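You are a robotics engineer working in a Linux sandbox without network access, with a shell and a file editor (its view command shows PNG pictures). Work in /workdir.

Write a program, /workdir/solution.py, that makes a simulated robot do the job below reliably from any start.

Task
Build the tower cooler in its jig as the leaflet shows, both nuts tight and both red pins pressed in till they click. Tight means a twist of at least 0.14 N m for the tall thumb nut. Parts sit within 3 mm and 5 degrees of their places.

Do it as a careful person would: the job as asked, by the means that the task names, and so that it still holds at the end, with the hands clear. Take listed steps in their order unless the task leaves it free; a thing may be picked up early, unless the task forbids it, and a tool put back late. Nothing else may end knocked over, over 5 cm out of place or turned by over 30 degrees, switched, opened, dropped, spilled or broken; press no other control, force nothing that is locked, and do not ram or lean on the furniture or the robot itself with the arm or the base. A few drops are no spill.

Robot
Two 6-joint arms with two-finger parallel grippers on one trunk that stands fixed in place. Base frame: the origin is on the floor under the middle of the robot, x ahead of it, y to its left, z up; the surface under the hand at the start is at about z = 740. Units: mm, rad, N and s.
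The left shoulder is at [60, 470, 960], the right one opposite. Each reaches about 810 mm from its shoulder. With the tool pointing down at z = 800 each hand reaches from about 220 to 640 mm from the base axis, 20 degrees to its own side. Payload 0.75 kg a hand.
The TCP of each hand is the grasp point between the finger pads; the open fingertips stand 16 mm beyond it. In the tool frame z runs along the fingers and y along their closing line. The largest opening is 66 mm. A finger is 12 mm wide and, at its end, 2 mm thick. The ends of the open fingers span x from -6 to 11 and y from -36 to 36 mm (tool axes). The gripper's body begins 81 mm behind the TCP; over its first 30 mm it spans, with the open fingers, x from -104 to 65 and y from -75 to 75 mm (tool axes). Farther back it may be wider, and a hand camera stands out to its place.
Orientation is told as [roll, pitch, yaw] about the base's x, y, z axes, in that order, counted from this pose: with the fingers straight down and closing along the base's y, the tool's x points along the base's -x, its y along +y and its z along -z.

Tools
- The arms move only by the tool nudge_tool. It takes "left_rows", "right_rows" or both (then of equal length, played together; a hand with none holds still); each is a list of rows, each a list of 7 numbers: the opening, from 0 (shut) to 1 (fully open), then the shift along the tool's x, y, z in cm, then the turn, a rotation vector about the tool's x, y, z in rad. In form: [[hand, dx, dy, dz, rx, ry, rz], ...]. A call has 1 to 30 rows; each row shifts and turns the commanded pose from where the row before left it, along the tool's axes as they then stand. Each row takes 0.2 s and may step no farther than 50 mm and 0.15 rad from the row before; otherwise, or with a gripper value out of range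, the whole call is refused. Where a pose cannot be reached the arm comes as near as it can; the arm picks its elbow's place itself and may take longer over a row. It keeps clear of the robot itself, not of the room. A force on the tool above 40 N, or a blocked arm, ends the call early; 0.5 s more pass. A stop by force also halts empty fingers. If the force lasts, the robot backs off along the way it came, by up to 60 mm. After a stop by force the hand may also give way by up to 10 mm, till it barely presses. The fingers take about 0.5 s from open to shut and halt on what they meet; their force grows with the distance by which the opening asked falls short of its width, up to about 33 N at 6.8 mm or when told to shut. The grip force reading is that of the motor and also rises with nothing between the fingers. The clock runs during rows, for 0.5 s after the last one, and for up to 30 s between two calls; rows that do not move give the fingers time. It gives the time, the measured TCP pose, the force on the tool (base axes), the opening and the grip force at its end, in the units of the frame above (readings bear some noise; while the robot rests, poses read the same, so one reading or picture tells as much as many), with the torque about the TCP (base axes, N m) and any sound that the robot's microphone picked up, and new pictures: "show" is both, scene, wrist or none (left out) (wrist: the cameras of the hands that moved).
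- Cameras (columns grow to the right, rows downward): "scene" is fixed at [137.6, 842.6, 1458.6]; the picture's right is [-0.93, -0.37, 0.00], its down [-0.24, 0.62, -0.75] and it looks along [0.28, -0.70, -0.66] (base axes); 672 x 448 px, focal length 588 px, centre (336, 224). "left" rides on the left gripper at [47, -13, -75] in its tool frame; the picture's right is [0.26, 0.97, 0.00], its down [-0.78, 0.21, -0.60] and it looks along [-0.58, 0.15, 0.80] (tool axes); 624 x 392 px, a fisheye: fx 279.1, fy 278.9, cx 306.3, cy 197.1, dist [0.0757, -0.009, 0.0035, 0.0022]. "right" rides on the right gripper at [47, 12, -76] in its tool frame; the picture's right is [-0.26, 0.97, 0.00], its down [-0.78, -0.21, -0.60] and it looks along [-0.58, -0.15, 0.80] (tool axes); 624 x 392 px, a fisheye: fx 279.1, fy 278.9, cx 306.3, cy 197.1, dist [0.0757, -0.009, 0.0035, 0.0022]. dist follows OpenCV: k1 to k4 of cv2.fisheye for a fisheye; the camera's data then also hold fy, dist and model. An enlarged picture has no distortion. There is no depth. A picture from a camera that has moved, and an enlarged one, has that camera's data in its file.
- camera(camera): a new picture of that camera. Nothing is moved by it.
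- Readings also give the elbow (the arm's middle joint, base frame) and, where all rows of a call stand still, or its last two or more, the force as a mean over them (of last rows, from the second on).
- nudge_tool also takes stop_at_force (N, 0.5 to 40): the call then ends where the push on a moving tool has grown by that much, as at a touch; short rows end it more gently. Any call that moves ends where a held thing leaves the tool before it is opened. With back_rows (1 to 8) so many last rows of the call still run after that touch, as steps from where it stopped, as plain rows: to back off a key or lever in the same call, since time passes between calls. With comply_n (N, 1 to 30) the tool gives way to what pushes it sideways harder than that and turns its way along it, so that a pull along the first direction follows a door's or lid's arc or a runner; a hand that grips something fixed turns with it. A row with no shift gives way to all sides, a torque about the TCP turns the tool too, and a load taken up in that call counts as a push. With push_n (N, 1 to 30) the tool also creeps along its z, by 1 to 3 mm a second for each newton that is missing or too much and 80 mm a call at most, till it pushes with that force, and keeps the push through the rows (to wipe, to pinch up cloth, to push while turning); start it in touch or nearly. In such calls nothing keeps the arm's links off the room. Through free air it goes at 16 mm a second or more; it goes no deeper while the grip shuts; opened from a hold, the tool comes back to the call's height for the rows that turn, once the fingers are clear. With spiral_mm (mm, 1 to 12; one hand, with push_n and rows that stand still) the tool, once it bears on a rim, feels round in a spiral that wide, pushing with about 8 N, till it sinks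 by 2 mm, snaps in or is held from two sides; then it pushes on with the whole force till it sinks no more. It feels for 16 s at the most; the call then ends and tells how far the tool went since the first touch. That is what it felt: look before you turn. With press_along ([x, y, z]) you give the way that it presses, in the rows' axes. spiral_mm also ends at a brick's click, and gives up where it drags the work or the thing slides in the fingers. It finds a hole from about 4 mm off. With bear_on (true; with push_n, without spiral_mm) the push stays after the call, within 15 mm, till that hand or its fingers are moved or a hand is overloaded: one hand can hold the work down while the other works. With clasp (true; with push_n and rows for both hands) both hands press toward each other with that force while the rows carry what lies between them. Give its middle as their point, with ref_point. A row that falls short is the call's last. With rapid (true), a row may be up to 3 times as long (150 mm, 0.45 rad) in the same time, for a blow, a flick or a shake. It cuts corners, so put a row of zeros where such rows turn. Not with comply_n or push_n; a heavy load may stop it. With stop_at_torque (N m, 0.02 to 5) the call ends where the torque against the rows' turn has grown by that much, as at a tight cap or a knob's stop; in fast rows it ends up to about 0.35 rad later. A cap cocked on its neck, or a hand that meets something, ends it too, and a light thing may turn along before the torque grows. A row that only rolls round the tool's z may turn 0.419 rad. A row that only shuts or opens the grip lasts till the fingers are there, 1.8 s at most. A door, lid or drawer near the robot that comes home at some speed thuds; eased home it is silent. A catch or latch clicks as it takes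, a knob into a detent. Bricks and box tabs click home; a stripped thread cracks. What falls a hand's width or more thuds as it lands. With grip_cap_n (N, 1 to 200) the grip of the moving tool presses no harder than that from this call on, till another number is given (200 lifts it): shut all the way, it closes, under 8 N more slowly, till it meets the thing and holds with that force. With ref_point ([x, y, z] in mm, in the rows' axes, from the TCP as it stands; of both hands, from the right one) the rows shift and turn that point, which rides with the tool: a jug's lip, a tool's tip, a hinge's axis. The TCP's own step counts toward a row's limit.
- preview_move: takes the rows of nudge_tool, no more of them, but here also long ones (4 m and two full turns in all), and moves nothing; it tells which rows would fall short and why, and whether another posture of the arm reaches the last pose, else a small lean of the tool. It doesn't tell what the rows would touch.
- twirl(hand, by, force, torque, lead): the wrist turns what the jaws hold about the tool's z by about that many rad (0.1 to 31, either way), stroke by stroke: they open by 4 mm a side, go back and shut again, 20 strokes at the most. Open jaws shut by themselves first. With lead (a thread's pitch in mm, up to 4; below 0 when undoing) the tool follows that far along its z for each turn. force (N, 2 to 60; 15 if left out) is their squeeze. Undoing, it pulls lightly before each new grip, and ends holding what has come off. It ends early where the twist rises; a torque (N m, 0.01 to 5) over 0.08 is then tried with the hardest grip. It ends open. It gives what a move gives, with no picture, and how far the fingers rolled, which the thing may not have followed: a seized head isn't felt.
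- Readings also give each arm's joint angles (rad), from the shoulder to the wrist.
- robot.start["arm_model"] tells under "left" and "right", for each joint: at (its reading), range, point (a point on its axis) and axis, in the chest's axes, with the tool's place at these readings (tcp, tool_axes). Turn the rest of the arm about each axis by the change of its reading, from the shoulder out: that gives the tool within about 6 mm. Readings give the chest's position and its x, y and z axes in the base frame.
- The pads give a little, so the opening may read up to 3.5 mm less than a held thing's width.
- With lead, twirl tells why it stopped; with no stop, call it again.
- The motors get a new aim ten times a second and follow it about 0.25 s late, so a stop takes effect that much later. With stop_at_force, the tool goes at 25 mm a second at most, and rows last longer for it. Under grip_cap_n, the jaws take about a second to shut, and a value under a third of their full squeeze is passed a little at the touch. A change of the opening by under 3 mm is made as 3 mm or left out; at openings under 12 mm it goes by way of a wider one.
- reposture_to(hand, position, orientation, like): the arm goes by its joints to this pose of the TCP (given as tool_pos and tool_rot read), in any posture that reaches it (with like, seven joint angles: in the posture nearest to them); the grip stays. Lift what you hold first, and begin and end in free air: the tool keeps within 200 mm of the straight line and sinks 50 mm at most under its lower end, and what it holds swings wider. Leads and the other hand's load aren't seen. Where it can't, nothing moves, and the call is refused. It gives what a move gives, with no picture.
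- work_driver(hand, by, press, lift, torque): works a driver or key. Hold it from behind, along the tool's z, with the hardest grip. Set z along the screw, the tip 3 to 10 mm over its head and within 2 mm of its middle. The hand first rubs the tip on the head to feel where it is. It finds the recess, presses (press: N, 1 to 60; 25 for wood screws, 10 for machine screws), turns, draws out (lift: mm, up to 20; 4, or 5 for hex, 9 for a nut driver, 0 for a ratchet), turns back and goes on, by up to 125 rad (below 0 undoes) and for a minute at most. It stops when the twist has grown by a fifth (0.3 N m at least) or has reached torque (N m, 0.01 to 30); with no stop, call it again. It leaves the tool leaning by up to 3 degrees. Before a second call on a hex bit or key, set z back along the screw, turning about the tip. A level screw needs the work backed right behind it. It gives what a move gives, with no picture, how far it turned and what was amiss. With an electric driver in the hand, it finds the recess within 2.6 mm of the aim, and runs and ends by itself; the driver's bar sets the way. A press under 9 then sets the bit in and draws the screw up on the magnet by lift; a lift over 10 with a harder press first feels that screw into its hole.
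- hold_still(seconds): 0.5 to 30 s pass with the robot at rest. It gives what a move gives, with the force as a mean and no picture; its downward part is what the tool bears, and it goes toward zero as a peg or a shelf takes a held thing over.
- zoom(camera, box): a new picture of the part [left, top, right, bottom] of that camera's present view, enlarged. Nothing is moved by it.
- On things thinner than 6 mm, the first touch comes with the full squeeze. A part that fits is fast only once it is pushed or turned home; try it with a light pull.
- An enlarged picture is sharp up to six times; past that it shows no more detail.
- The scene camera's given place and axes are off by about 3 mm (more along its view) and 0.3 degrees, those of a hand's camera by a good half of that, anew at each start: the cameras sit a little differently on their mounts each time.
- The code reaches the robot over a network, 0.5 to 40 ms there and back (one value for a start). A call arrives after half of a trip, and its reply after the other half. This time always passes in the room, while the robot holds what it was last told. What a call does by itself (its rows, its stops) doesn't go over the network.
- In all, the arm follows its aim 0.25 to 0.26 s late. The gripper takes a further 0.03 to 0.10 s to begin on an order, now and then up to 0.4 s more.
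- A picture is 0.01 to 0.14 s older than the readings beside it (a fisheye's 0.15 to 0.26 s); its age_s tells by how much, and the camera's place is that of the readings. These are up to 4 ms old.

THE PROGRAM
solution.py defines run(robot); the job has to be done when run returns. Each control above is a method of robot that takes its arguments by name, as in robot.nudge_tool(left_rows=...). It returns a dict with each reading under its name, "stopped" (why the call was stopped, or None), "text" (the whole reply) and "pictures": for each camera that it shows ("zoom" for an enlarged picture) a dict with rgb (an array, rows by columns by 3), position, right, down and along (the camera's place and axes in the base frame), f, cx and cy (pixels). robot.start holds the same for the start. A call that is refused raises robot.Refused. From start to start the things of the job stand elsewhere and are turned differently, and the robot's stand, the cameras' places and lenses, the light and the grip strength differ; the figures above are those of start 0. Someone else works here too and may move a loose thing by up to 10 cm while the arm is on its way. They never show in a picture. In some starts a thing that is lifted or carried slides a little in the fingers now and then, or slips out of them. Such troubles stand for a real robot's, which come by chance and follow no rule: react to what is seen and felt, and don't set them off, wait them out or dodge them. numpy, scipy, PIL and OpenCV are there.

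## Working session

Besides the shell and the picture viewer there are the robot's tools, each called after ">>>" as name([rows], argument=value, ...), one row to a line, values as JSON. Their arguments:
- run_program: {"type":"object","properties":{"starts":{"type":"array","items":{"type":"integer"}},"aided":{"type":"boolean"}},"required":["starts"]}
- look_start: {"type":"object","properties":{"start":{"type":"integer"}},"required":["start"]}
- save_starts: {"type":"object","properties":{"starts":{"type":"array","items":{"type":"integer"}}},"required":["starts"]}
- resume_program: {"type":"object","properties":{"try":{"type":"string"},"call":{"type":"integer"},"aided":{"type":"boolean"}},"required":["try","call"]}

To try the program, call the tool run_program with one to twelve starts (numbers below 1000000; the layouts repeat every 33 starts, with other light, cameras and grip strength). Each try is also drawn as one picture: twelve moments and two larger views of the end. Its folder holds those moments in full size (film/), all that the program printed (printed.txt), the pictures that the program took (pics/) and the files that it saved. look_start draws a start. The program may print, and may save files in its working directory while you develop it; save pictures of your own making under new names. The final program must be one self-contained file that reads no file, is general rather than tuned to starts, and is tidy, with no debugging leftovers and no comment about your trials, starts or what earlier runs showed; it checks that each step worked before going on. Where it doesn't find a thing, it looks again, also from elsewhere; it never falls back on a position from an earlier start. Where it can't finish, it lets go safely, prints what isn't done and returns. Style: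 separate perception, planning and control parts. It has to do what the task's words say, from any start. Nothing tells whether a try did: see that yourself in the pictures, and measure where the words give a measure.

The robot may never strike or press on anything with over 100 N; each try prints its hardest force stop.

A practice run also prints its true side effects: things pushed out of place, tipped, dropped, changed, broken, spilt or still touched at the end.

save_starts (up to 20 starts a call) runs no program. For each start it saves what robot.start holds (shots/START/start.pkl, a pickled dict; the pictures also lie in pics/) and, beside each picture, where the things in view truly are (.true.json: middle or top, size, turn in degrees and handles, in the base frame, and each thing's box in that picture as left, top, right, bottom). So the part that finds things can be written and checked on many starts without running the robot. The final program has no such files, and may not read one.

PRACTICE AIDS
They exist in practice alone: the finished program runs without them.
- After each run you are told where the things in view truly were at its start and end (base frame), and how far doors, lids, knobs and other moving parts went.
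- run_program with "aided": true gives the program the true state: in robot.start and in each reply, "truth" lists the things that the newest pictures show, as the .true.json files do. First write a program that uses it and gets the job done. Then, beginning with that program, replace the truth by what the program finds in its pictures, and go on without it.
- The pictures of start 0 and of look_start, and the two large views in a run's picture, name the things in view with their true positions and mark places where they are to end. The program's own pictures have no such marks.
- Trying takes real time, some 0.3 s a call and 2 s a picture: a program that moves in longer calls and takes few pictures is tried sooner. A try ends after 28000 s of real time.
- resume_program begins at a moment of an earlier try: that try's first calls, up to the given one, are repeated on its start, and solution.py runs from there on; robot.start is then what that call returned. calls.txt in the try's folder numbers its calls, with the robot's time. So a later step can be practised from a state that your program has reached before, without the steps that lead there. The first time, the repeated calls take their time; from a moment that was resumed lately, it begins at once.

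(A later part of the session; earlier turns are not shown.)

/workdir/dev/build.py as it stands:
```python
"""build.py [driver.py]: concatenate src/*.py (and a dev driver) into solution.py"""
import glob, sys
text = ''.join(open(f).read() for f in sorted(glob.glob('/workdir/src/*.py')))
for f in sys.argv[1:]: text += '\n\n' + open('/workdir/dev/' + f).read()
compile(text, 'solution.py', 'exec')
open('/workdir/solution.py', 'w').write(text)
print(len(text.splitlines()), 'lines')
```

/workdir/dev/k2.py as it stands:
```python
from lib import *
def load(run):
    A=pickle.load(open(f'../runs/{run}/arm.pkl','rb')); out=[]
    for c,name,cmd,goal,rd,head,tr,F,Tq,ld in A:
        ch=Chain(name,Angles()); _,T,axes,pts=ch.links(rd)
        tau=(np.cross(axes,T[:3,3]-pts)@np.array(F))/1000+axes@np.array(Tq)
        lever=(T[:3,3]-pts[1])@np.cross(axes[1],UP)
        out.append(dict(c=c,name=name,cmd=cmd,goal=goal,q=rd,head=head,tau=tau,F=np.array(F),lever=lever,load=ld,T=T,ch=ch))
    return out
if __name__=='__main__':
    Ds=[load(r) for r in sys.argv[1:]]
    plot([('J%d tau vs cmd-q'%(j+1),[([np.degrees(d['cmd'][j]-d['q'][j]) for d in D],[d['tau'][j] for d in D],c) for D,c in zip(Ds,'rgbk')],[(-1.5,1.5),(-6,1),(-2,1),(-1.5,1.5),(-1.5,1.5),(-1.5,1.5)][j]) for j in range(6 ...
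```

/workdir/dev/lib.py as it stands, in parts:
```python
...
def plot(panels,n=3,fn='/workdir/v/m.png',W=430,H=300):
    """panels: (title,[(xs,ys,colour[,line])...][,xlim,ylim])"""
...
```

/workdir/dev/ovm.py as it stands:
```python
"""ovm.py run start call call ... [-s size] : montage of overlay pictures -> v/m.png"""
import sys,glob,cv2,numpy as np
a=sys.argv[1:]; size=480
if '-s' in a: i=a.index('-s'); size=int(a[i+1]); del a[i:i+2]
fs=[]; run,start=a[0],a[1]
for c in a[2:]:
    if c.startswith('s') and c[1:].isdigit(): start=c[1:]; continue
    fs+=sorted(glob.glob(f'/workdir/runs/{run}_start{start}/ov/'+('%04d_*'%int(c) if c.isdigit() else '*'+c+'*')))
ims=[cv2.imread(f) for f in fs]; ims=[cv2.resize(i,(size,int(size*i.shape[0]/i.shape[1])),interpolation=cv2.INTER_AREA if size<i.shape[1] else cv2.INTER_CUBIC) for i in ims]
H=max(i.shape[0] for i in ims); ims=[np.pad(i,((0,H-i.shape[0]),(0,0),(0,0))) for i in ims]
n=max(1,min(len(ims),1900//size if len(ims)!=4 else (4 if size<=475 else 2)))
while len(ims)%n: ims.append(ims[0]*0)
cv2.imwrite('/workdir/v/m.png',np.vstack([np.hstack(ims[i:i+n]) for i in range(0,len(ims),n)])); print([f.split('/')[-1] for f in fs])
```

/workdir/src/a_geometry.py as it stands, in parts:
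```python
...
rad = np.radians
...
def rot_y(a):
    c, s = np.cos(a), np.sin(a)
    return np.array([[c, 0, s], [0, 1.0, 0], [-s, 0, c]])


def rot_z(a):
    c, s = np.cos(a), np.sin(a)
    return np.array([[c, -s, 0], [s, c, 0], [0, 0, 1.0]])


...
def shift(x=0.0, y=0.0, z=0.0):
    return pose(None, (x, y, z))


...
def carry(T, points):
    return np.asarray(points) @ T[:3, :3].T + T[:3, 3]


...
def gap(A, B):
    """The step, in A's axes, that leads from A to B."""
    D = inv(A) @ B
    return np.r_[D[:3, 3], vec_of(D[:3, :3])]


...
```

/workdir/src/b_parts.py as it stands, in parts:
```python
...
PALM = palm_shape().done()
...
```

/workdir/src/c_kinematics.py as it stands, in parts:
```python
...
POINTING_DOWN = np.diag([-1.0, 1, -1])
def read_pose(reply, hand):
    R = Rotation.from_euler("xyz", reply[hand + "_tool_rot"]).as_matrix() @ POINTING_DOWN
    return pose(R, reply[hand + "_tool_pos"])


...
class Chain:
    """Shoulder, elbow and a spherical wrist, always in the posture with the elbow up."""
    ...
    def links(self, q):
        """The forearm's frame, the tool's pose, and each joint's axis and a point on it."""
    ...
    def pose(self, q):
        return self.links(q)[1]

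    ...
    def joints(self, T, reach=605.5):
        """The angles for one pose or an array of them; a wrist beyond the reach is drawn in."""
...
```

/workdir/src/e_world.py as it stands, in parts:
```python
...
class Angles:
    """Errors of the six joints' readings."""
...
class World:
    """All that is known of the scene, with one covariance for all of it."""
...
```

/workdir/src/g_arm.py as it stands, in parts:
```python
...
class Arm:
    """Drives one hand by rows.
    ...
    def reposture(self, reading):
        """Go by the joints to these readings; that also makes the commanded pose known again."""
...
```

>>> run_program(starts=[7])

```text
start 7: the program ran to its end; ended at 188 s after 238 calls; force stops 0; side effects: none; picture: runs/016_start7/film.png
truly, at the start (base frame, mm): grooved base middle [341.0, -130.0, 755.0], turned -88.0 degrees; u-shaped heat pipe middle [443.0, -200.0, 799.0], turned -90.0 degrees; u-shaped heat pipe middle [481.0, -200.0, 799.0], turned -90.0 degrees; u-shaped heat pipe middle [517.0, -200.0, 799.0], turned -90.0 degrees; clamp bridge middle [304.0, -193.0, 758.0], turned -83.0 degrees; copper fin pack middle [514.0, 349.0, 744.0], turned -83.0 degrees; copper fin pack middle [388.0, 117.0, 744.0], turned 20.0 degrees; aluminium fin pack middle [242.0, 165.0, 744.0], turned -56.0 degrees; aluminium fin pack middle [234.0, 30.0, 744.0], turned -61.0 degrees; aluminium fin pack middle [343.0, 407.0, 744.0], turned -18.0 degrees; aluminium fin pack middle [413.0, 231.0, 744.0], turned 37.0 degrees; aluminium fin pack middle [275.0, 289.0, 744.0], turned -152.0 degrees; top cover middle [535.0, 195.0, 748.0], turned 103.0 degrees; clip-on fan middle [363.0, -493.0, 781.0], turned 65.0 degrees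; clip-on fan middle [673.0, -373.0, 781.0], turned -29.0 degrees; tall thumb nut middle [427.0, -332.0, 751.0], turned 121.0 degrees
truly, at the end (base frame, mm): grooved base middle [341.0, -130.0, 755.0], turned -88.0 degrees; u-shaped heat pipe middle [443.0, -200.0, 799.0], turned -90.0 degrees; u-shaped heat pipe middle [481.0, -200.0, 799.0], turned -90.0 degrees; u-shaped heat pipe middle [517.0, -200.0, 799.0], turned -90.0 degrees; clamp bridge middle [304.0, -193.0, 758.0], turned -83.0 degrees; copper fin pack middle [514.0, 349.0, 744.0], turned -83.0 degrees; copper fin pack middle [388.0, 117.0, 744.0], turned 20.0 degrees; aluminium fin pack middle [242.0, 165.0, 744.0], turned -56.0 degrees; aluminium fin pack middle [234.0, 30.0, 744.0], turned -61.0 degrees; aluminium fin pack middle [343.0, 407.0, 744.0], turned -18.0 degrees; aluminium fin pack middle [413.0, 231.0, 744.0], turned 37.0 degrees; aluminium fin pack middle [275.0, 289.0, 744.0], turned -152.0 degrees; top cover middle [535.0, 195.0, 748.0], turned 103.0 degrees; clip-on fan middle [363.0, -493.0, 781.0], turned 65.0 degrees; clip-on fan middle [673.0, -373.0, 781.0], turned -29.0 degrees; tall thumb nut middle [427.0, -332.0, 751.0], turned 121.0 degrees
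```

```bash
cd /workdir/dev; cat > k4.py <<'EOF'
from lib import *
L=pickle.load(open('../runs/016_start7/data.pkl','rb')); ch=Chain('left',Angles())
R=[]
for tag,c,r in L:
    T=read_pose(r,'left'); q=ch.joints(T); j=np.delete(r['left_joint angles'],2); _,_,axes,pts=ch.links(j)
    tau=(np.cross(axes,T[:3,3]-pts)@np.array(r['left_force']))/1000+axes@np.array(r['left_torque'])
    R.append((tag,np.degrees(c),np.degrees(q),np.degrees(j),T[:3,3]-ch.pose(c)[:3,3],tau,ch.pose(j)[:3,3]-T[:3,3]))
for r in R[:24]: print(r[0][1],'j-c',r[3]-r[1],'ik-j',(r[2]-r[3])[1:5],'dp',r[4].round(1),'fk-p',r[6].round(1))
P=[]
for q3 in (27,40,70):
    S=[r for r in R if r[0][0]==q3]; n=range(len(S))
    P.append((f'{q3} J2 cmd(k) joint(r) ik(b)',[(n,[r[i][1] for r in S],c,1) for i,c in((1,'k'),(3,'r'),(2,'b'))]))
    P.append((f'{q3} J3',[(n,[r[i][2] for r in S],c,1) for i,c in((1,'k'),(3,'r'),(2,'b'))]))
    P.append((f'{q3} tau2 r tau3 b',[(n,[r[5][1] for r in S],'r',1),(n,[r[5][2] for r in S],'b',1)]))
plot(P,3,W=520,H=280)
EOF
python3 k4.py
```

```text
start j-c [-0.08  1.7  -0.17  0.11  0.41  0.11] ik-j [-0.27  0.39  0.03 -0.18] dp [ -1.    1.4 -15.4] fk-p [ 0.3 -0.1 -0.8]
zero j-c [-0.08  1.87  0.57  0.11 -0.11  0.11] ik-j [-0.13  0.1   0.06 -0.02] dp [ -1.    1.6 -20.9] fk-p [ 0.1 -0.1 -0.8]
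zero j-c [-0.08  1.82  0.29  0.11  0.01  0.11] ik-j [-0.26  0.39 -0.01 -0.17] dp [ -0.9   1.4 -19.1] fk-p [ 0.3 -0.2 -0.6]
zero j-c [-0.08  1.82  0.29  0.11  0.01  0.11] ik-j [-0.14  0.12 -0.01 -0.02] dp [ -0.8   1.3 -18.9] fk-p [ 0.2 -0.1 -0.8]
zero j-c [-0.08  1.82  0.17  0.11  0.01  0.11] ik-j [-0.12  0.16 -0.01  0.03] dp [ -0.8   1.3 -18.7] fk-p [ 0.4 -0.3 -0.4]
zero j-c [-0.08  1.82  0.17  0.11  0.01  0.11] ik-j [-0.24  0.37 -0.03 -0.11] dp [ -0.8   1.3 -18.6] fk-p [ 0.4 -0.3 -0.5]
roll j-c [-0.08  1.82  0.57  0.11 -0.11 -0.58] ik-j [-0.03 -0.15 -0.07  0.19] dp [ -1.1   1.6 -20.1] fk-p [ 0.2 -0.1 -1.1]
roll j-c [-0.08  1.82  0.17  0.11  0.12  0.51] ik-j [ 0.04 -0.2  -0.12  0.15] dp [ -0.6   1.4 -18.5] fk-p [-0.1 -0.1 -0.6]
roll j-c [-0.08  1.82  0.92  0.   -0.39 -0.7 ] ik-j [ 0.   -0.07 -0.02  0.12] dp [ -0.8   1.8 -22.6] fk-p [ 0.2 -0.1 -0.3]
roll j-c [-0.08  1.87 -0.92  0.    0.69  0.63] ik-j [-0.1   0.1  -0.04  0.05] dp [ -0.1   1.2 -13.5] fk-p [ 0.3 -0.2 -0.5]
roll j-c [-0.08  1.87  0.8   0.   -0.28 -0.3 ] ik-j [-0.08  0.06 -0.01  0.02] dp [ -0.9   1.8 -22.4] fk-p [ 0.2 -0.  -0.5]
roll j-c [-0.08  1.87  0.17  0.   -0.11  0.63] ik-j [-0.13  0.17 -0.07 -0.03] dp [ -0.2   1.1 -19.2] fk-p [ 0.3 -0.1 -0.5]
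roll j-c [-0.08  1.99  0.92  0.   -0.51 -0.93] ik-j [-0.15  0.24 -0.02 -0.1 ] dp [ -0.6   1.6 -24.4] fk-p [ 0.2 -0.1 -0.3]
roll j-c [-0.08  1.99  1.09 -0.11 -0.62  0.51] ik-j [-0.2   0.32  0.05 -0.14] dp [ -0.6   1.8 -25.2] fk-p [ 0.5  0.  -0.3]
roll j-c [-0.08  1.7   0.17 -0.11  0.01 -0.3 ] ik-j [-0.13  0.25  0.06 -0.1 ] dp [ -0.3   1.4 -17.9] fk-p [ 0.5  0.1 -0. ]
roll j-c [-0.08  1.99  0.8   0.   -0.39  0.68] ik-j [-0.2   0.24  0.02 -0.09] dp [ -0.7   1.6 -23.3] fk-p [ 0.3 -0.  -0.8]
grip j-c [-0.08  1.82  0.29  0.11  0.01 -0.12] ik-j [-0.13  0.09 -0.07  0.02] dp [ -0.9   1.3 -18.8] fk-p [ 0.3 -0.1 -0.9]
grip j-c [-0.08  1.82  0.29 -0.11  0.12 -0.12] ik-j [-0.22  0.19  0.01 -0.18] dp [ -0.6   1.5 -18.5] fk-p [ 0.2  0.6 -1.2]
grip j-c [-0.08  1.87  0.92  0.   -0.39 -0.12] ik-j [-0.34  0.44  0.03 -0.28] dp [ -0.9   1.5 -22.4] fk-p [ 0.3  0.2 -1.1]
grip j-c [-0.08  1.82  0.8   0.11 -0.28 -0.12] ik-j [-0.08 -0.02 -0.05  0.09] dp [ -1.2   1.5 -21.4] fk-p [ 0.3 -0.  -0.9]
grip j-c [-0.08  1.7   0.11  0.    0.18 -0.12] ik-j [-0.04 -0.06 -0.03  0.16] dp [ -0.7   1.8 -16.9] fk-p [ 0.3 -0.3 -0.7]
grip j-c [-0.08  1.82  0.17 -0.11  0.01 -0.12] ik-j [-0.16  0.22 -0.01 -0.09] dp [ -0.3   1.4 -18.6] fk-p [ 0.4  0.1 -0.5]
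j1 j-c [-0.18  1.87  0.4   0.   -0.22 -0.  ] ik-j [-0.18  0.29 -0.05 -0.16] dp [  0.9   2.4 -20.5] fk-p [-0.3 -0.5 -0.3]
j1 j-c [-0.02  1.82  0.69  0.   -0.28 -0.18] ik-j [-0.14  0.06 -0.01 -0.04] dp [ -1.2   0.7 -20.7] fk-p [ 0.4  0.4 -1. ]
```

View /workdir/v/m.png

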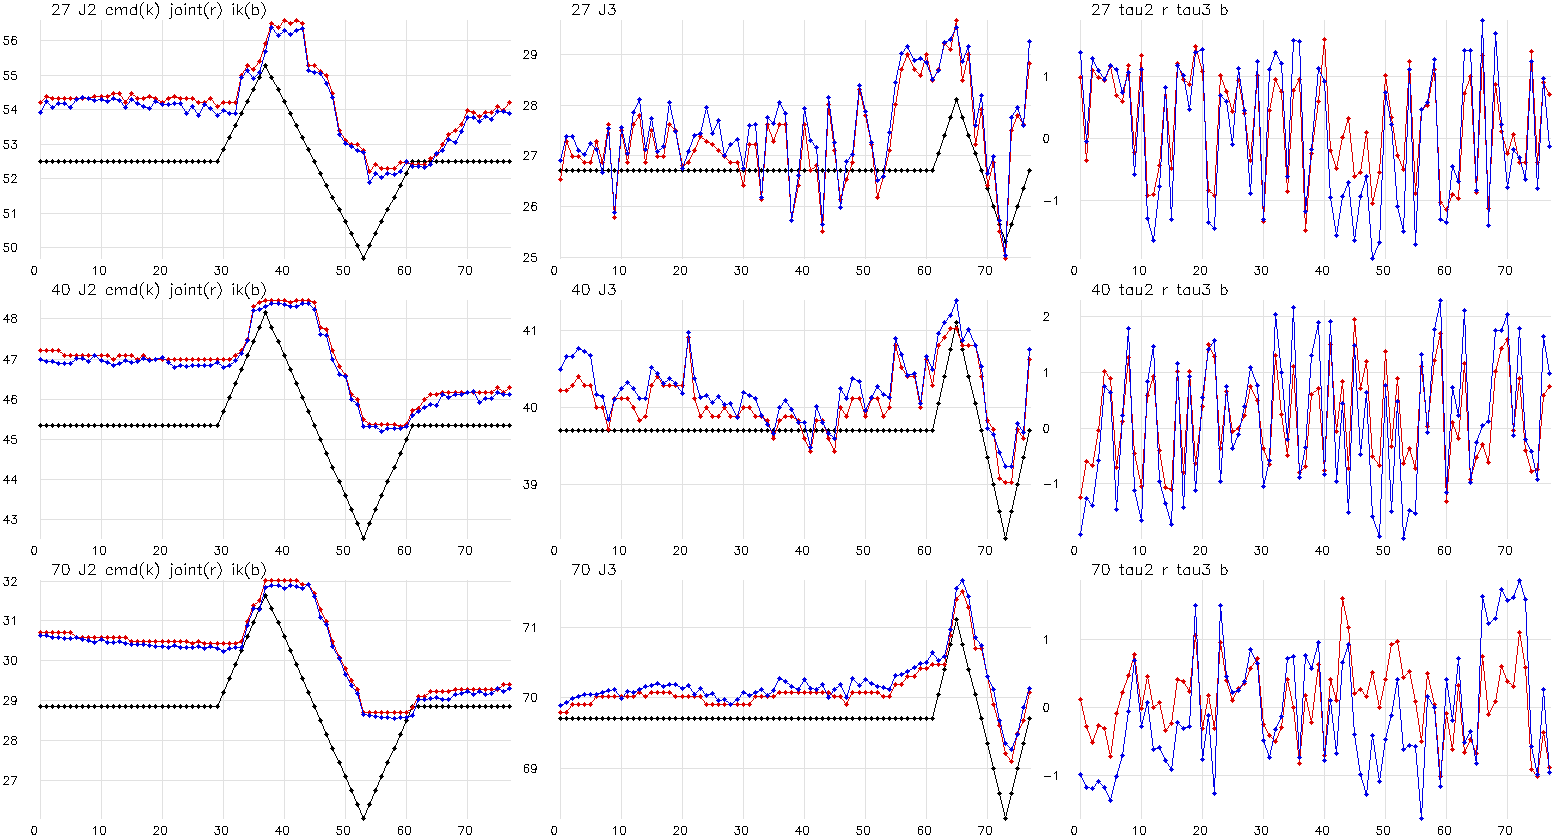

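```bash
cd /workdir; python3 dev/ovm.py 015 7 192 205 212 215 s4 212 216 225 228 -s 470
```

```text
['0192_pick0.jpg', '0205_over2.jpg', '0212_over3.jpg', '0215_seated4.jpg', '0212_over2.jpg', '0216_over3.jpg', '0225_over4.jpg', '0228_seated5.jpg']
```

View /workdir/v/m.png

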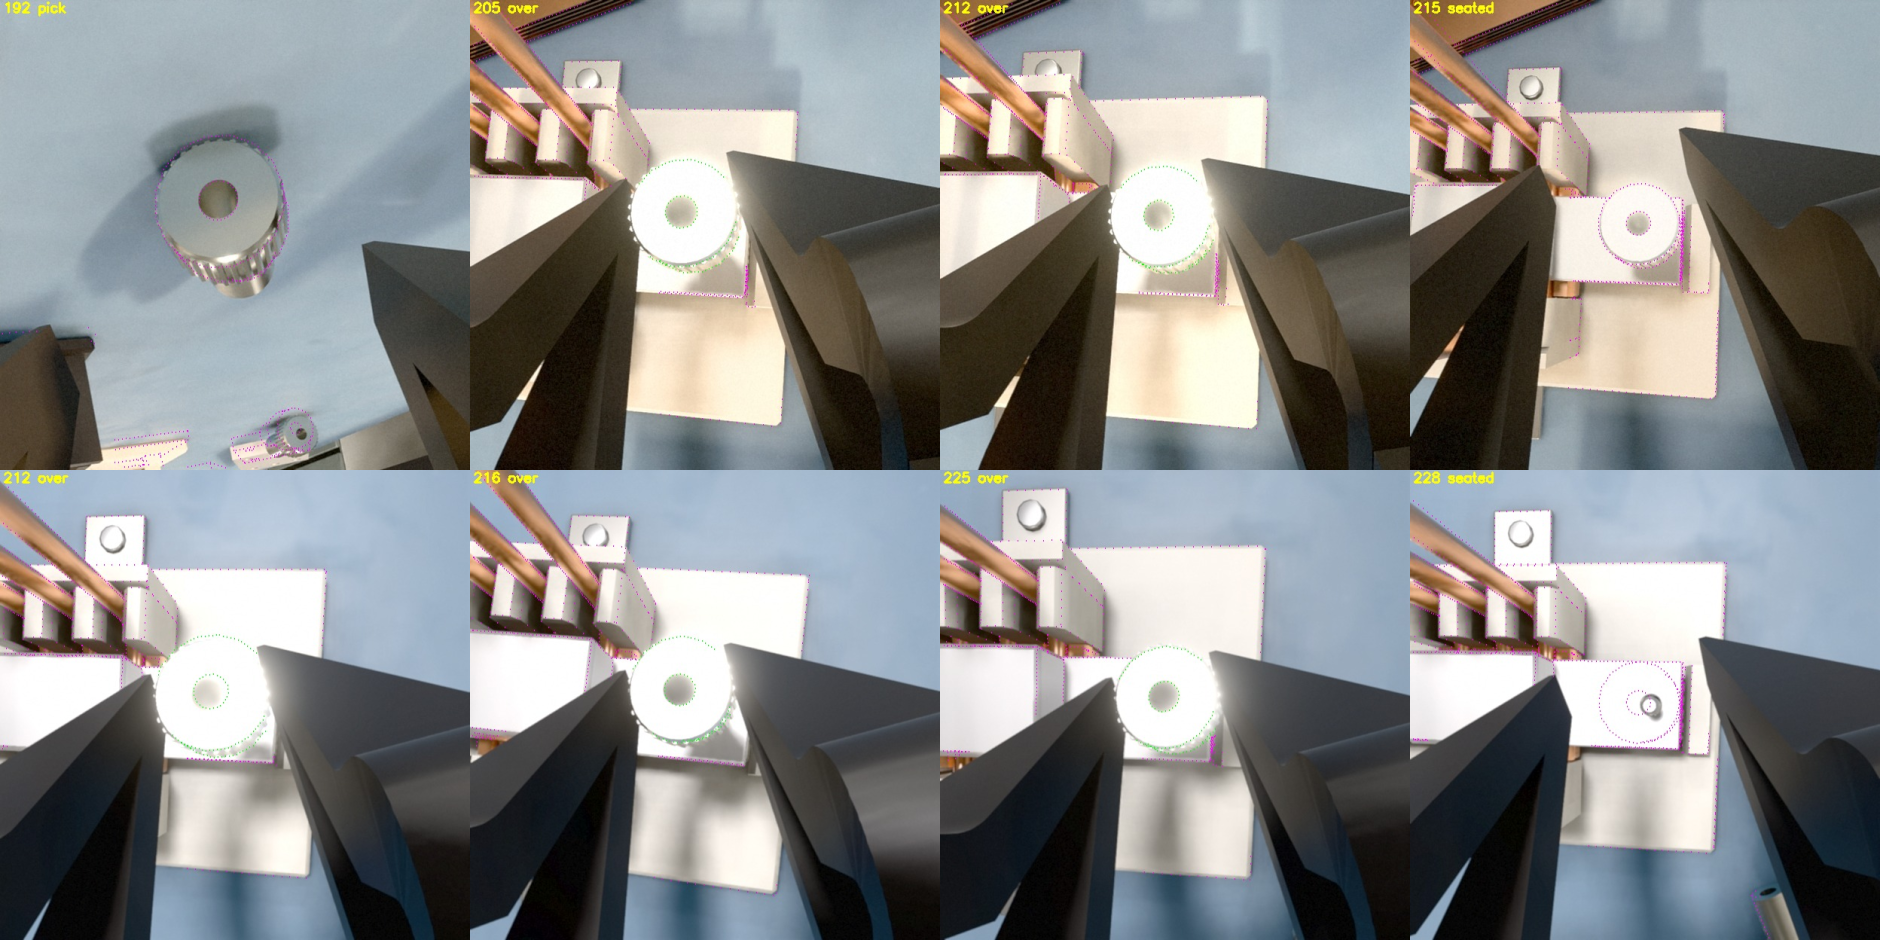

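```bash
cd /workdir/dev; python3 - <<'EOF'
from k2 import *
import json
D=load('015_start9')
for d in D:
    if d['c'] in (209,211,212,215,221,224,226,249,250,252,264,282,286):
        for tag,q in(('cmd',d['cmd']),('q',d['q'])):
            f,T,ax,pts=d['ch'].links(q); print(d['c'],tag,np.degrees(q).round(0),'tcp',T[:3,3].round(),'wrist',pts[3].round(),'elbow',pts[2].round(),'x',T[:3,0].round(2))
S=pickle.load(open('../shots/0/start.pkl','rb'))
print([ (j['range']) for j in S['arm_model']['right']['joints']] if 'joints' in S['arm_model']['right'] else S['arm_model']['right'])
for s in range(20):
    for cam in('scene','left','right'):
        for t in json.load(open(f'../shots/{s}/pics/000_{cam}.true.json'))['things']:
            if 'nut' in t['name'] or 'pin' in t['name'].split(): print(s,cam[0],t['name'][:5],t['tilt'],t['centre'][2],t['size'],end=' | ') if cam=='scene' or 'pin' in t['name'].split() else None
EOF
grep -m3 "meet the" ../runs/015_start9/log.txt | cut -c1-600;  grep -m1 "joint 5" ../runs/015_start9/log.txt | cut -c1-600
```

```text
209 cmd [ 58.  23. 130. 124.  24.  25.] tcp [233. -65. 805.] wrist [ 223. -206.  947.] elbow [ 151. -323. 1213.] x [-0.08  0.71  0.7 ]
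209 q [ 58.  23. 130. 125.  24.  25.] tcp [233. -70. 800.] wrist [ 223. -209.  944.] elbow [ 152. -323. 1212.] x [-0.07  0.72  0.69]
211 cmd [ 60.  29. 125. 128.  23.  23.] tcp [235. -45. 783.] wrist [ 225. -184.  927.] elbow [ 158. -300. 1195.] x [-0.08  0.72  0.69]
211 q [ 58.  24. 130. 125.  24.  25.] tcp [233. -69. 798.] wrist [ 223. -208.  942.] elbow [ 153. -321. 1211.] x [-0.07  0.72  0.69]
212 cmd [ 62.  32. 122. 131.  22.  21.] tcp [234. -29. 772.] wrist [ 223. -168.  915.] elbow [ 160. -286. 1183.] x [-0.08  0.72  0.69]
212 q [ 58.  24. 130. 125.  24.  25.] tcp [233. -69. 798.] wrist [ 223. -208.  942.] elbow [ 153. -321. 1211.] x [-0.07  0.72  0.69]
215 cmd [ 67.  44. 109. 140.  21.  15.] tcp [221.  26. 726.] wrist [ 211. -115.  868.] elbow [ 158. -239. 1135.] x [-0.11  0.71  0.7 ]
215 q [ 58.  24. 130. 125.  24.  25.] tcp [233. -69. 799.] wrist [ 224. -208.  942.] elbow [ 153. -321. 1211.] x [-0.07  0.72  0.69]
221 cmd [  51.   25.  128.  113.   37. -139.] tcp [247. -68. 817.] wrist [ 260. -225.  939.] elbow [ 175. -330. 1207.] x [-0.12 -0.61 -0.78]
221 q [  36.    6.  139.   87.   43. -120.] tcp [ 258. -159.  882.] wrist [ 274. -315. 1006.] elbow [ 135. -416. 1252.] x [-0.16 -0.62 -0.76]
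224 cmd [  62.   45.  115.  124.   35. -145.] tcp [200. -10. 715.] wrist [ 228. -156.  848.] elbow [ 180. -246. 1131.] x [-0.11 -0.68 -0.73]
224 q [  48.   24.  136.  107.   39. -137.] tcp [ 216. -118.  794.] wrist [ 246. -263.  928.] elbow [ 178. -339. 1210.] x [-0.15 -0.69 -0.71]
226 cmd [  69.   54.  102.  133.   32. -148.] tcp [183.  59. 689.] wrist [206. -96. 813.] elbow [ 161. -211. 1087.] x [-0.08 -0.63 -0.77]
226 q [  48.   24.  136.  108.   39. -137.] tcp [ 216. -116.  793.] wrist [ 246. -261.  927.] elbow [ 178. -337. 1209.] x [-0.15 -0.69 -0.71]
250 cmd [ 91.  26.  70. -14.  81. -95.] tcp [ 95.  26. 975.] wrist [  48.   16. 1170.] elbow [  55. -283. 1202.] x [0.96 0.14 0.24]
250 q [ 45.  18.  79. -10. 125. -27.] tcp [ 301. -269. 1043.] wrist [ 378. -154. 1188.] elbow [ 167. -364. 1227.] x [-0.2  -0.71  0.67]
252 cmd [ -1. -32. 125.   1.  86.  50.] tcp [ 257. -468. 1032.] wrist [ 253. -472. 1232.] elbow [ -47. -469. 1247.] x [-0.63  0.77 -0.  ]
252 q [ 44.  14.  84.  -9. 126. -23.] tcp [ 285. -286. 1054.] wrist [ 364. -171. 1198.] elbow [ 152. -380. 1238.] x [-0.26 -0.68  0.68]
264 cmd [ 62.  15.  88. -13.  87. -89.] tcp [ 287. -147.  975.] wrist [ 263.  -94. 1166.] elbow [ 124. -351. 1234.] x [ 0.87 -0.44  0.23]
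264 q [  95.  -16.  100.   14.  125. -138.] tcp [   6. -299. 1128.] wrist [  36. -197. 1297.] elbow [  62. -495. 1265.] x [ 0.48  0.71 -0.51]
282 cmd [ 48.  20.  70.   1. 105.  -7.] tcp [ 329. -164. 1024.] wrist [ 366. -126. 1217.] elbow [ 167. -350. 1220.] x [-0.54 -0.8   0.26]
282 q [ 34.   9.  87. -18. 125.  -8.] tcp [ 314. -360. 1070.] wrist [ 397. -244. 1211.] elbow [ 150. -410. 1246.] x [-0.63 -0.37  0.68]
286 cmd [ -7.  27.  54.  14. 102.  61.] tcp [ 534. -482. 1055.] wrist [ 541. -530. 1249.] elbow [ 247. -493. 1201.] x [-0.42  0.88  0.23]
286 q [  4.  26.  39. -24. 125.  20.] tcp [ 480. -504. 1145.] wrist [ 517. -436. 1329.] elbow [ 246. -456. 1203.] x [-0.88  0.47  0.  ]
{'at': [0.90792, 0.3084, 0.0, 1.39347, -0.00035, 1.45211, 0.90513], 'range': [[-3.05433, 3.05433], [-1.81514, 1.22173], [0.0, 0.0], [0.03491, 3.10669], [-3.05433, 3.05433], [-1.8326, 2.19911], [-3.05433, 3.05433]], 'point': [[60.0, -470.0, -48.1], [60.0, -470.0, 0.0], [60.0, -470.0, 0.0], [151.0, -353.5, 267.8], [273.0, -197.2, 241.6], [334.0, -119.1, 228.6], [333.2, -120.1, 123.8]], 'axis': [[0.0, 0.0, 1.0], [-0.7882, 0.6154, 0.0], [0.0, 0.0, 0.0], [-0.7882, 0.6154, 0.0], [0.6102, 0.7814, -0.1307], [-0.7882, 0.6154, -0.0003], [-0.0074, -0.01, -0.9999]], 'slides': [False, False, False, False, False, False, False], 'tcp': [332.6, -121.1, 28.8], 'tool_axes': [[-1.0, -0.0019, 0.0066], [-0.002, 0.9999, -0.01], [-0.0066, -0.01, -0.9999]]}
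0 s tall  90 751.0 [22.0, 22.0, 33.0] | 1 s tall  90 751.0 [22.0, 22.0, 33.0] | 2 s tall  90 751.0 [22.0, 22.0, 33.0] | 3 s tall  90 751.0 [22.0, 22.0, 33.0] | 4 s tall  90 751.0 [22.0, 22.0, 33.0] | 5 s tall  90 751.0 [22.0, 22.0, 33.0] | 6 s tall  90 751.0 [22.0, 22.0, 33.0] | 7 s tall  90 751.0 [22.0, 22.0, 33.0] | 8 s tall  90 751.0 [22.0, 22.0, 33.0] | 9 s tall  90 751.0 [22.0, 22.0, 33.0] | 10 s tall  90 751.0 [22.0, 22.0, 33.0] | 11 s tall  90 751.0 [22.0, 22.0, 33.0] | 12 s tall  90 751.0 [22.0, 22.0, 33.0] | 13 s tall  90 751.0 [22.0, 22.0, 33.0] | 14 s tall  90 751.0 [22.0, 22.0, 33.0] | 15 s tall  90 751.0 [22.0, 22.0, 33.0] | 16 s tall  90 751.0 [22.0, 22.0, 33.0] | 17 s tall  90 751.0 [22.0, 22.0, 33.0] | 18 s tall  90 751.0 [22.0, 22.0, 33.0] | 19 s tall  90 751.0 [22.0, 22.0, 33.0] | [211 268] EXTRA nudge_tool {'right hand out of reach, approached as far as the arm can': "row 1 (row 1: the arm would meet the robot's body; short by 13.0 mm and 0.0 rad)"}
[212 268] EXTRA nudge_tool {'right hand out of reach, approached as far as the arm can': "row 1 (row 1: the arm would meet the robot's body; short by 19.0 mm and 0.0 rad)"}
[213 269] EXTRA nudge_tool {'right hand out of reach, approached as far as the arm can': "row 1 (row 1: the arm would meet the robot's body; short by 22.0 mm and 0.0 rad)"}
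[250 338] EXTRA nudge_tool {'right hand out of reach, approached as far as the arm can': 'row 2 (row 2: joint 5 at its end (1 is at the shoulder); short by 38.0 mm and 0.14 rad)'}
```

View /workdir/runs/015_start9/film.png

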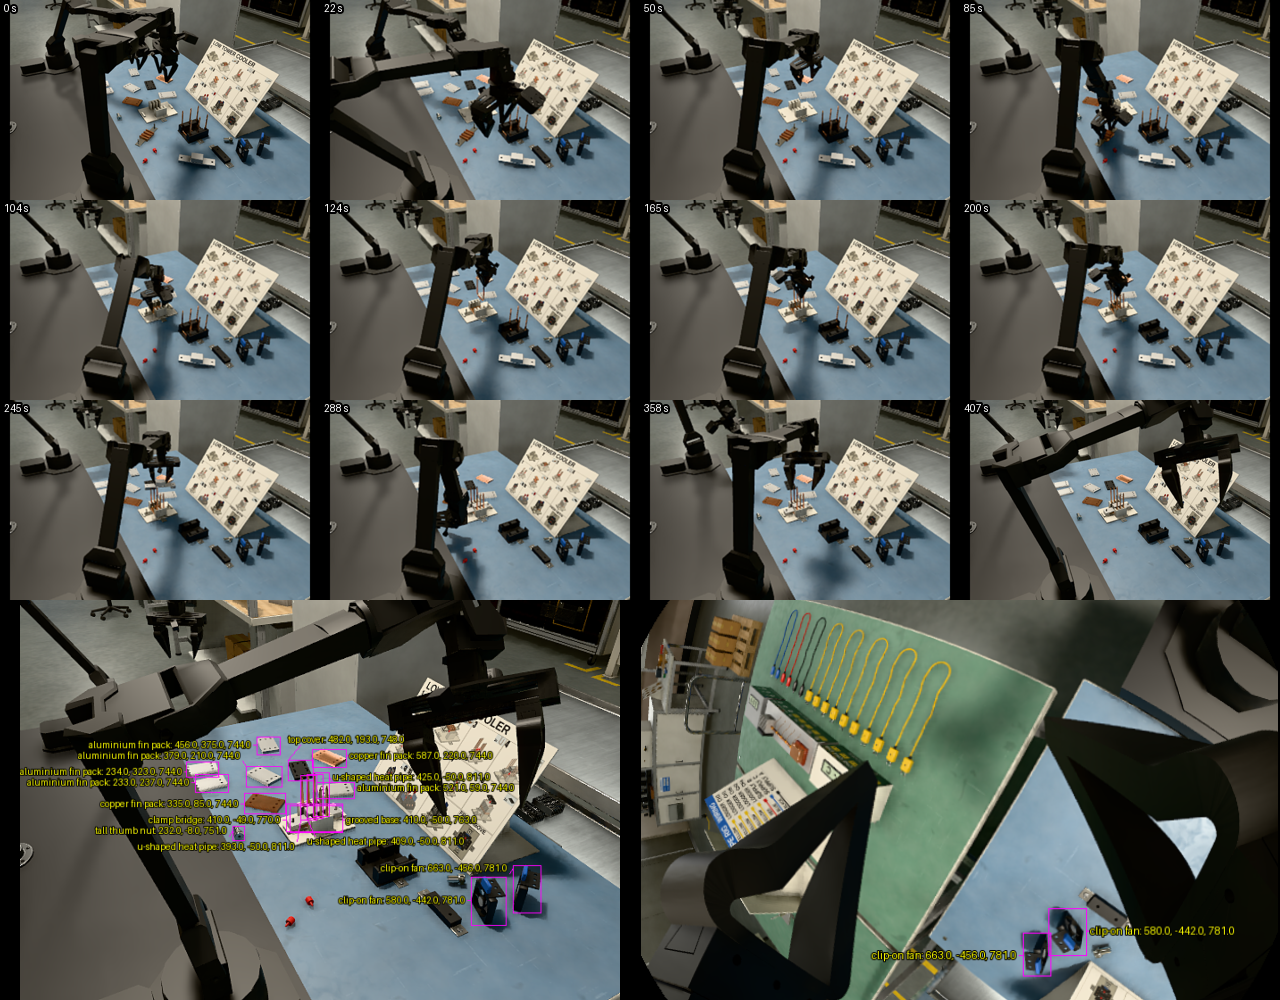

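```bash
cd /workdir; cat > dev/x_body.py <<'EOF'
def run(robot):
    world=World(robot.start); arms=[Arm(robot,world,h) for h in world.hands]
    LOG=[]
    arms[0].reposture(arms[0].chain.joints(pose(rot_z(1)@POINTING_DOWN,(260,470,1030))))
    a=arms[1]; ch=a.chain
    a.reposture(ch.joints(pose(POINTING_DOWN,(400,-200,900)))); A=ch.pose(a.command)
    def row(A,B): g=gap(A,B); return [0.5,*(g[:3]/10).tolist(),*g[3:].tolist()]
    def probe(R,p,d):
        B=pose(R,p); C=shift(*d)@B
        try: r=robot.preview_move(right_rows=[row(A,B),row(B,C)]); txt=r['text']
        except robot.Refused as e: txt='REFUSED '+str(e)
        LOG.append((R,p,d,txt))
    for z in (760,860,960):
        for y in (-400,-300,-200,-100,0):
            for roll in (0,90,180):
                probe(rot_z(rad(roll-45*(roll==180)*0-0.1))@POINTING_DOWN,(380,y,z),(-380,0,0))
    for y in (-250,-150,-50,50):
        for side in (180,225,270):
            for roll in (0,90):
                probe(rot_z(rad(side))@rot_y(rad(45))@POINTING_DOWN@rot_z(rad(180-side+roll)),(450,y,760),(-400,0,0))
    pickle.dump(LOG,open('data.pkl','wb'))
EOF
python3 dev/build.py x_dbg.py x_body.py
```

```text
2253 lines
```

>>> run_program(starts=[9])

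```text
start 9: the program ran to its end; ended at 6 s after 71 calls; force stops 0; side effects: none; picture: runs/017_start9/film.png
truly, at the start (base frame, mm): grooved base middle [297.0, -179.0, 755.0], turned -60.0 degrees; u-shaped heat pipe middle [443.0, -250.0, 799.0], turned -90.0 degrees; u-shaped heat pipe middle [481.0, -250.0, 799.0], turned -90.0 degrees; u-shaped heat pipe middle [517.0, -250.0, 799.0], turned -90.0 degrees; clamp bridge middle [404.0, -391.0, 758.0], turned 52.0 degrees; copper fin pack middle [587.0, 220.0, 744.0], turned 112.0 degrees; copper fin pack middle [335.0, 85.0, 744.0], turned 133.0 degrees; aluminium fin pack middle [234.0, 323.0, 744.0], turned -7.0 degrees; aluminium fin pack middle [233.0, 237.0, 744.0], turned 179.0 degrees; aluminium fin pack middle [456.0, 375.0, 744.0], turned -98.0 degrees; aluminium fin pack middle [379.0, 210.0, 744.0], turned -69.0 degrees; aluminium fin pack middle [521.0, 59.0, 744.0], turned -16.0 degrees; top cover middle [482.0, 193.0, 748.0], turned 78.0 degrees; clip-on fan middle [663.0, -456.0, 781.0], turned -141.0 degrees; clip-on fan middle [580.0, -442.0, 781.0], turned -107.0 degrees; tall thumb nut middle [232.0, -8.0, 751.0], turned 87.0 degrees
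truly, at the end (base frame, mm): grooved base middle [297.0, -179.0, 755.0], turned -60.0 degrees; u-shaped heat pipe middle [443.0, -250.0, 799.0], turned -90.0 degrees; u-shaped heat pipe middle [481.0, -250.0, 799.0], turned -90.0 degrees; u-shaped heat pipe middle [517.0, -250.0, 799.0], turned -90.0 degrees; clamp bridge middle [404.0, -391.0, 758.0], turned 52.0 degrees; copper fin pack middle [587.0, 220.0, 744.0], turned 112.0 degrees; copper fin pack middle [335.0, 85.0, 744.0], turned 133.0 degrees; aluminium fin pack middle [234.0, 323.0, 744.0], turned -7.0 degrees; aluminium fin pack middle [233.0, 237.0, 744.0], turned 179.0 degrees; aluminium fin pack middle [456.0, 375.0, 744.0], turned -98.0 degrees; aluminium fin pack middle [379.0, 210.0, 744.0], turned -69.0 degrees; aluminium fin pack middle [521.0, 59.0, 744.0], turned -16.0 degrees; top cover middle [482.0, 193.0, 748.0], turned 78.0 degrees; clip-on fan middle [663.0, -456.0, 781.0], turned -141.0 degrees; clip-on fan middle [580.0, -442.0, 781.0], turned -107.0 degrees; tall thumb nut middle [232.0, -8.0, 751.0], turned 87.0 degrees
```

```bash
cd /workdir; python3 - <<'EOF'
import pickle,numpy as np
L=pickle.load(open('runs/017_start9/data.pkl','rb'))
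print(L[0][3]); print(L[10][3])
EOF
```

```text
right hand would fall short: row 2 (row 2: the arm would meet the robot's body; short by 237.0 mm and 0.0 rad; no clear posture reaches the last pose from here)
right hand would fall short: row 2 (row 2: the arm would meet the robot's body; short by 254.0 mm and 0.0 rad; no clear posture reaches the last pose from here)
```

```bash
cd /workdir/dev; python3 - <<'EOF'
from lib import *
import re
L=pickle.load(open('../runs/017_start9/data.pkl','rb')); ch=Chain('right',Angles())
for k,(R,p,d,txt) in enumerate(L):
    m=re.findall(r'row (\d): ([^;]*); short by ([\d.]+) mm and ([\d.]+)',txt)
    if not m: print(k,p,txt[:60]); continue
    row,why,mm,r=m[0]; T=pose(R,np.array(p)+d+(float(mm),0,0)); q=ch.joints(T); f,_,ax,pts=ch.links(q)
    print(k,row,'body' if 'body' in why else why[:18],'tcp',T[:3,3].round(),'wrist',pts[3].round(),'toolx',R[:,0].round(1),'palm min x',carry(T,PALM.corners)[:,0].min().round(),r if float(r) else '')
EOF
```

```text
0 2 body tcp [ 237. -400.  760.] wrist [ 237. -400.  960.] toolx [-1.  0.  0.] palm min x 171.0 
1 2 body tcp [ 254. -400.  760.] wrist [ 254. -400.  960.] toolx [-0. -1.  0.] palm min x 179.0 
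2 2 body tcp [ 273. -400.  760.] wrist [ 273. -400.  960.] toolx [ 1. -0.  0.] palm min x 167.0 
3 2 body tcp [ 238. -300.  760.] wrist [ 238. -300.  960.] toolx [-1.  0.  0.] palm min x 172.0 
4 2 body tcp [ 254. -300.  760.] wrist [ 254. -300.  960.] toolx [-0. -1.  0.] palm min x 179.0 
5 2 body tcp [ 205. -300.  760.] wrist [ 205. -300.  960.] toolx [ 1. -0.  0.] palm min x 99.0 
6 2 body tcp [ 238. -200.  760.] wrist [ 238. -200.  960.] toolx [-1.  0.  0.] palm min x 172.0 
7 2 body tcp [ 254. -200.  760.] wrist [ 254. -200.  960.] toolx [-0. -1.  0.] palm min x 179.0 
8 2 body tcp [ 205. -200.  760.] wrist [ 205. -200.  960.] toolx [ 1. -0.  0.] palm min x 99.0 
9 2 body tcp [ 238. -100.  760.] wrist [ 238. -100.  960.] toolx [-1.  0.  0.] palm min x 172.0 
10 2 body tcp [ 254. -100.  760.] wrist [ 254. -100.  960.] toolx [-0. -1.  0.] palm min x 179.0 
11 2 body tcp [ 205. -100.  760.] wrist [ 205. -100.  960.] toolx [ 1. -0.  0.] palm min x 99.0 
12 2 body tcp [237.   0. 760.] wrist [237.   0. 960.] toolx [-1.  0.  0.] palm min x 171.0 
13 2 body tcp [254.   0. 760.] wrist [254.   0. 960.] toolx [-0. -1.  0.] palm min x 179.0 
14 2 body tcp [205.   0. 760.] wrist [205.   0. 960.] toolx [ 1. -0.  0.] palm min x 99.0 
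15 2 body tcp [ 183. -400.  860.] wrist [ 183. -400. 1060.] toolx [-1.  0.  0.] palm min x 117.0 
16 2 body tcp [ 212. -400.  860.] wrist [ 212. -400. 1060.] toolx [-0. -1.  0.] palm min x 137.0 
17 2 body tcp [ 182. -400.  860.] wrist [ 182. -400. 1060.] toolx [ 1. -0.  0.] palm min x 76.0 
18 (380, -300, 860) every row is in reach
19 (380, -300, 860) every row is in reach
20 (380, -300, 860) every row is in reach
21 (380, -200, 860) every row is in reach
22 (380, -200, 860) every row is in reach
23 (380, -200, 860) every row is in reach
24 (380, -100, 860) every row is in reach
25 (380, -100, 860) every row is in reach
26 (380, -100, 860) every row is in reach
27 (380, 0, 860) every row is in reach
28 (380, 0, 860) every row is in reach
29 (380, 0, 860) every row is in reach
30 2 body tcp [ 117. -400.  960.] wrist [ 117. -400. 1160.] toolx [-1.  0.  0.] palm min x 51.0 
31 2 body tcp [ 113. -400.  960.] wrist [ 113. -400. 1160.] toolx [-0. -1.  0.] palm min x 38.0 
32 2 body tcp [ 106. -400.  960.] wrist [ 106. -400. 1160.] toolx [ 1. -0.  0.] palm min x -0.0 
33 (380, -300, 960) every row is in reach
34 (380, -300, 960) every row is in reach
35 (380, -300, 960) every row is in reach
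36 (380, -200, 960) every row is in reach
37 (380, -200, 960) every row is in reach
38 (380, -200, 960) every row is in reach
39 (380, -100, 960) every row is in reach
40 (380, -100, 960) every row is in reach
41 (380, -100, 960) every row is in reach
42 (380, 0, 960) every row is in reach
43 (380, 0, 960) every row is in reach
44 (380, 0, 960) every row is in reach
45 1 joint 4 at its end tcp [ 103. -250.  760.] wrist [ -38. -250.  901.] toolx [ 0.7 -0.   0.7] palm min x -93.0 1.047
46 2 body tcp [ 303. -250.  760.] wrist [ 162. -250.  901.] toolx [-0. -1.  0.] palm min x 107.0 
47 2 body tcp [ 292. -250.  760.] wrist [ 192. -350.  901.] toolx [-0.1  0.9  0.5] palm min x 139.0 
48 2 body tcp [ 335. -250.  760.] wrist [ 235. -350.  901.] toolx [ 0.9 -0.1  0.5] palm min x 166.0 
49 2 body tcp [ 244. -250.  760.] wrist [ 244. -391.  901.] toolx [-1.  0.  0.] palm min x 178.0 
50 2 body tcp [ 252. -250.  760.] wrist [ 252. -391.  901.] toolx [0.  0.7 0.7] palm min x 177.0 
51 1 joint 6 at its end tcp [ 111. -150.  760.] wrist [ -30. -150.  901.] toolx [ 0.7 -0.   0.7] palm min x -85.0 1.204
52 2 body tcp [ 309. -150.  760.] wrist [ 168. -150.  901.] toolx [-0. -1.  0.] palm min x 113.0 
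53 2 joint 4 at its end tcp [ 390. -150.  760.] wrist [ 290. -250.  901.] toolx [-0.1  0.9  0.5] palm min x 237.0 0.017
54 2 joint 4 at its end tcp [ 388. -150.  760.] wrist [ 288. -250.  901.] toolx [ 0.9 -0.1  0.5] palm min x 219.0 0.017
55 2 body tcp [ 244. -150.  760.] wrist [ 244. -291.  901.] toolx [-1.  0.  0.] palm min x 178.0 
56 2 body tcp [ 252. -150.  760.] wrist [ 252. -291.  901.] toolx [0.  0.7 0.7] palm min x 177.0 
57 1 joint 6 at its end tcp [135. -50. 760.] wrist [ -6. -50. 901.] toolx [ 0.7 -0.   0.7] palm min x -61.0 1.257
58 2 body tcp [309. -50. 760.] wrist [168. -50. 901.] toolx [-0. -1.  0.] palm min x 113.0 
59 1 the arm can't take tcp [ 71. -50. 760.] wrist [ -29. -150.  901.] toolx [-0.1  0.9  0.5] palm min x -82.0 0.157
60 1 joint 4 at its end tcp [ 54. -50. 760.] wrist [ -46. -150.  901.] toolx [ 0.9 -0.1  0.5] palm min x -115.0 0.052
61 2 body tcp [244. -50. 760.] wrist [ 244. -191.  901.] toolx [-1.  0.  0.] palm min x 178.0 
62 2 body tcp [252. -50. 760.] wrist [ 252. -191.  901.] toolx [0.  0.7 0.7] palm min x 177.0 
63 1 joint 6 at its end tcp [169.  50. 760.] wrist [ 28.  50. 901.] toolx [ 0.7 -0.   0.7] palm min x -27.0 1.292
64 2 body tcp [303.  50. 760.] wrist [162.  50. 901.] toolx [-0. -1.  0.] palm min x 107.0 
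65 1 joint 6 at its end tcp [ 56.  50. 760.] wrist [-44. -50. 901.] toolx [-0.1  0.9  0.5] palm min x -97.0 0.035
66 1 joint 6 at its end tcp [ 79.  50. 760.] wrist [-21. -50. 901.] toolx [ 0.9 -0.1  0.5] palm min x -90.0 0.314
67 2 body tcp [244.  50. 760.] wrist [244. -91. 901.] toolx [-1.  0.  0.] palm min x 178.0 
68 2 body tcp [252.  50. 760.] wrist [252. -91. 901.] toolx [0.  0.7 0.7] palm min x 177.0 
```

```bash
cd /workdir; ls runs/015_start7/pics | tail -5; ls runs/015_start7/pics | wc -l; cat runs/015_start7/pics/$(ls runs/015_start7/pics | grep json | tail -1); grep -c zoom runs/015_start7/calls.txt; grep -n zoom runs/015_start7/calls.txt | tail -22 | tr '\n' ' '; du -sh runs; df -h . | tail -1
```

```text
329_zoom.png
332_zoom.json
332_zoom.png
336_zoom.json
336_zoom.png
126
{"position": [304.7, 10.0, 919.1], "right": [0.3416, 0.9395, -0.0234], "down": [0.741, -0.254, 0.6217], "along": [0.5782, -0.2297, -0.7829], "f": 646.3, "cx": 299.3, "cy": 507.7, "age_s": 0.253}60
160:160 182.2 s zoom 161:161 182.5 s zoom 164:164 191.6 s zoom 174:174 205.4 s zoom 178:178 207.9 s zoom 186:186 213.2 s zoom 189:189 215.6 s zoom 190:190 215.9 s zoom 192:192 220.2 s zoom 201:201 232.8 s zoom 205:205 235.9 s zoom 212:212 240.7 s zoom 215:215 243.7 s zoom 218:218 252.8 s zoom 263:263 456.5 s zoom 264:264 456.8 s zoom 267:267 466.6 s zoom 276:276 477.1 s zoom 280:280 479.8 s zoom 290:290 486.6 s zoom 293:293 490.2 s zoom 297:297 502.1 s zoom 1.2G	runs
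/dev/vda        252G  2.8G   79G   4% /
```

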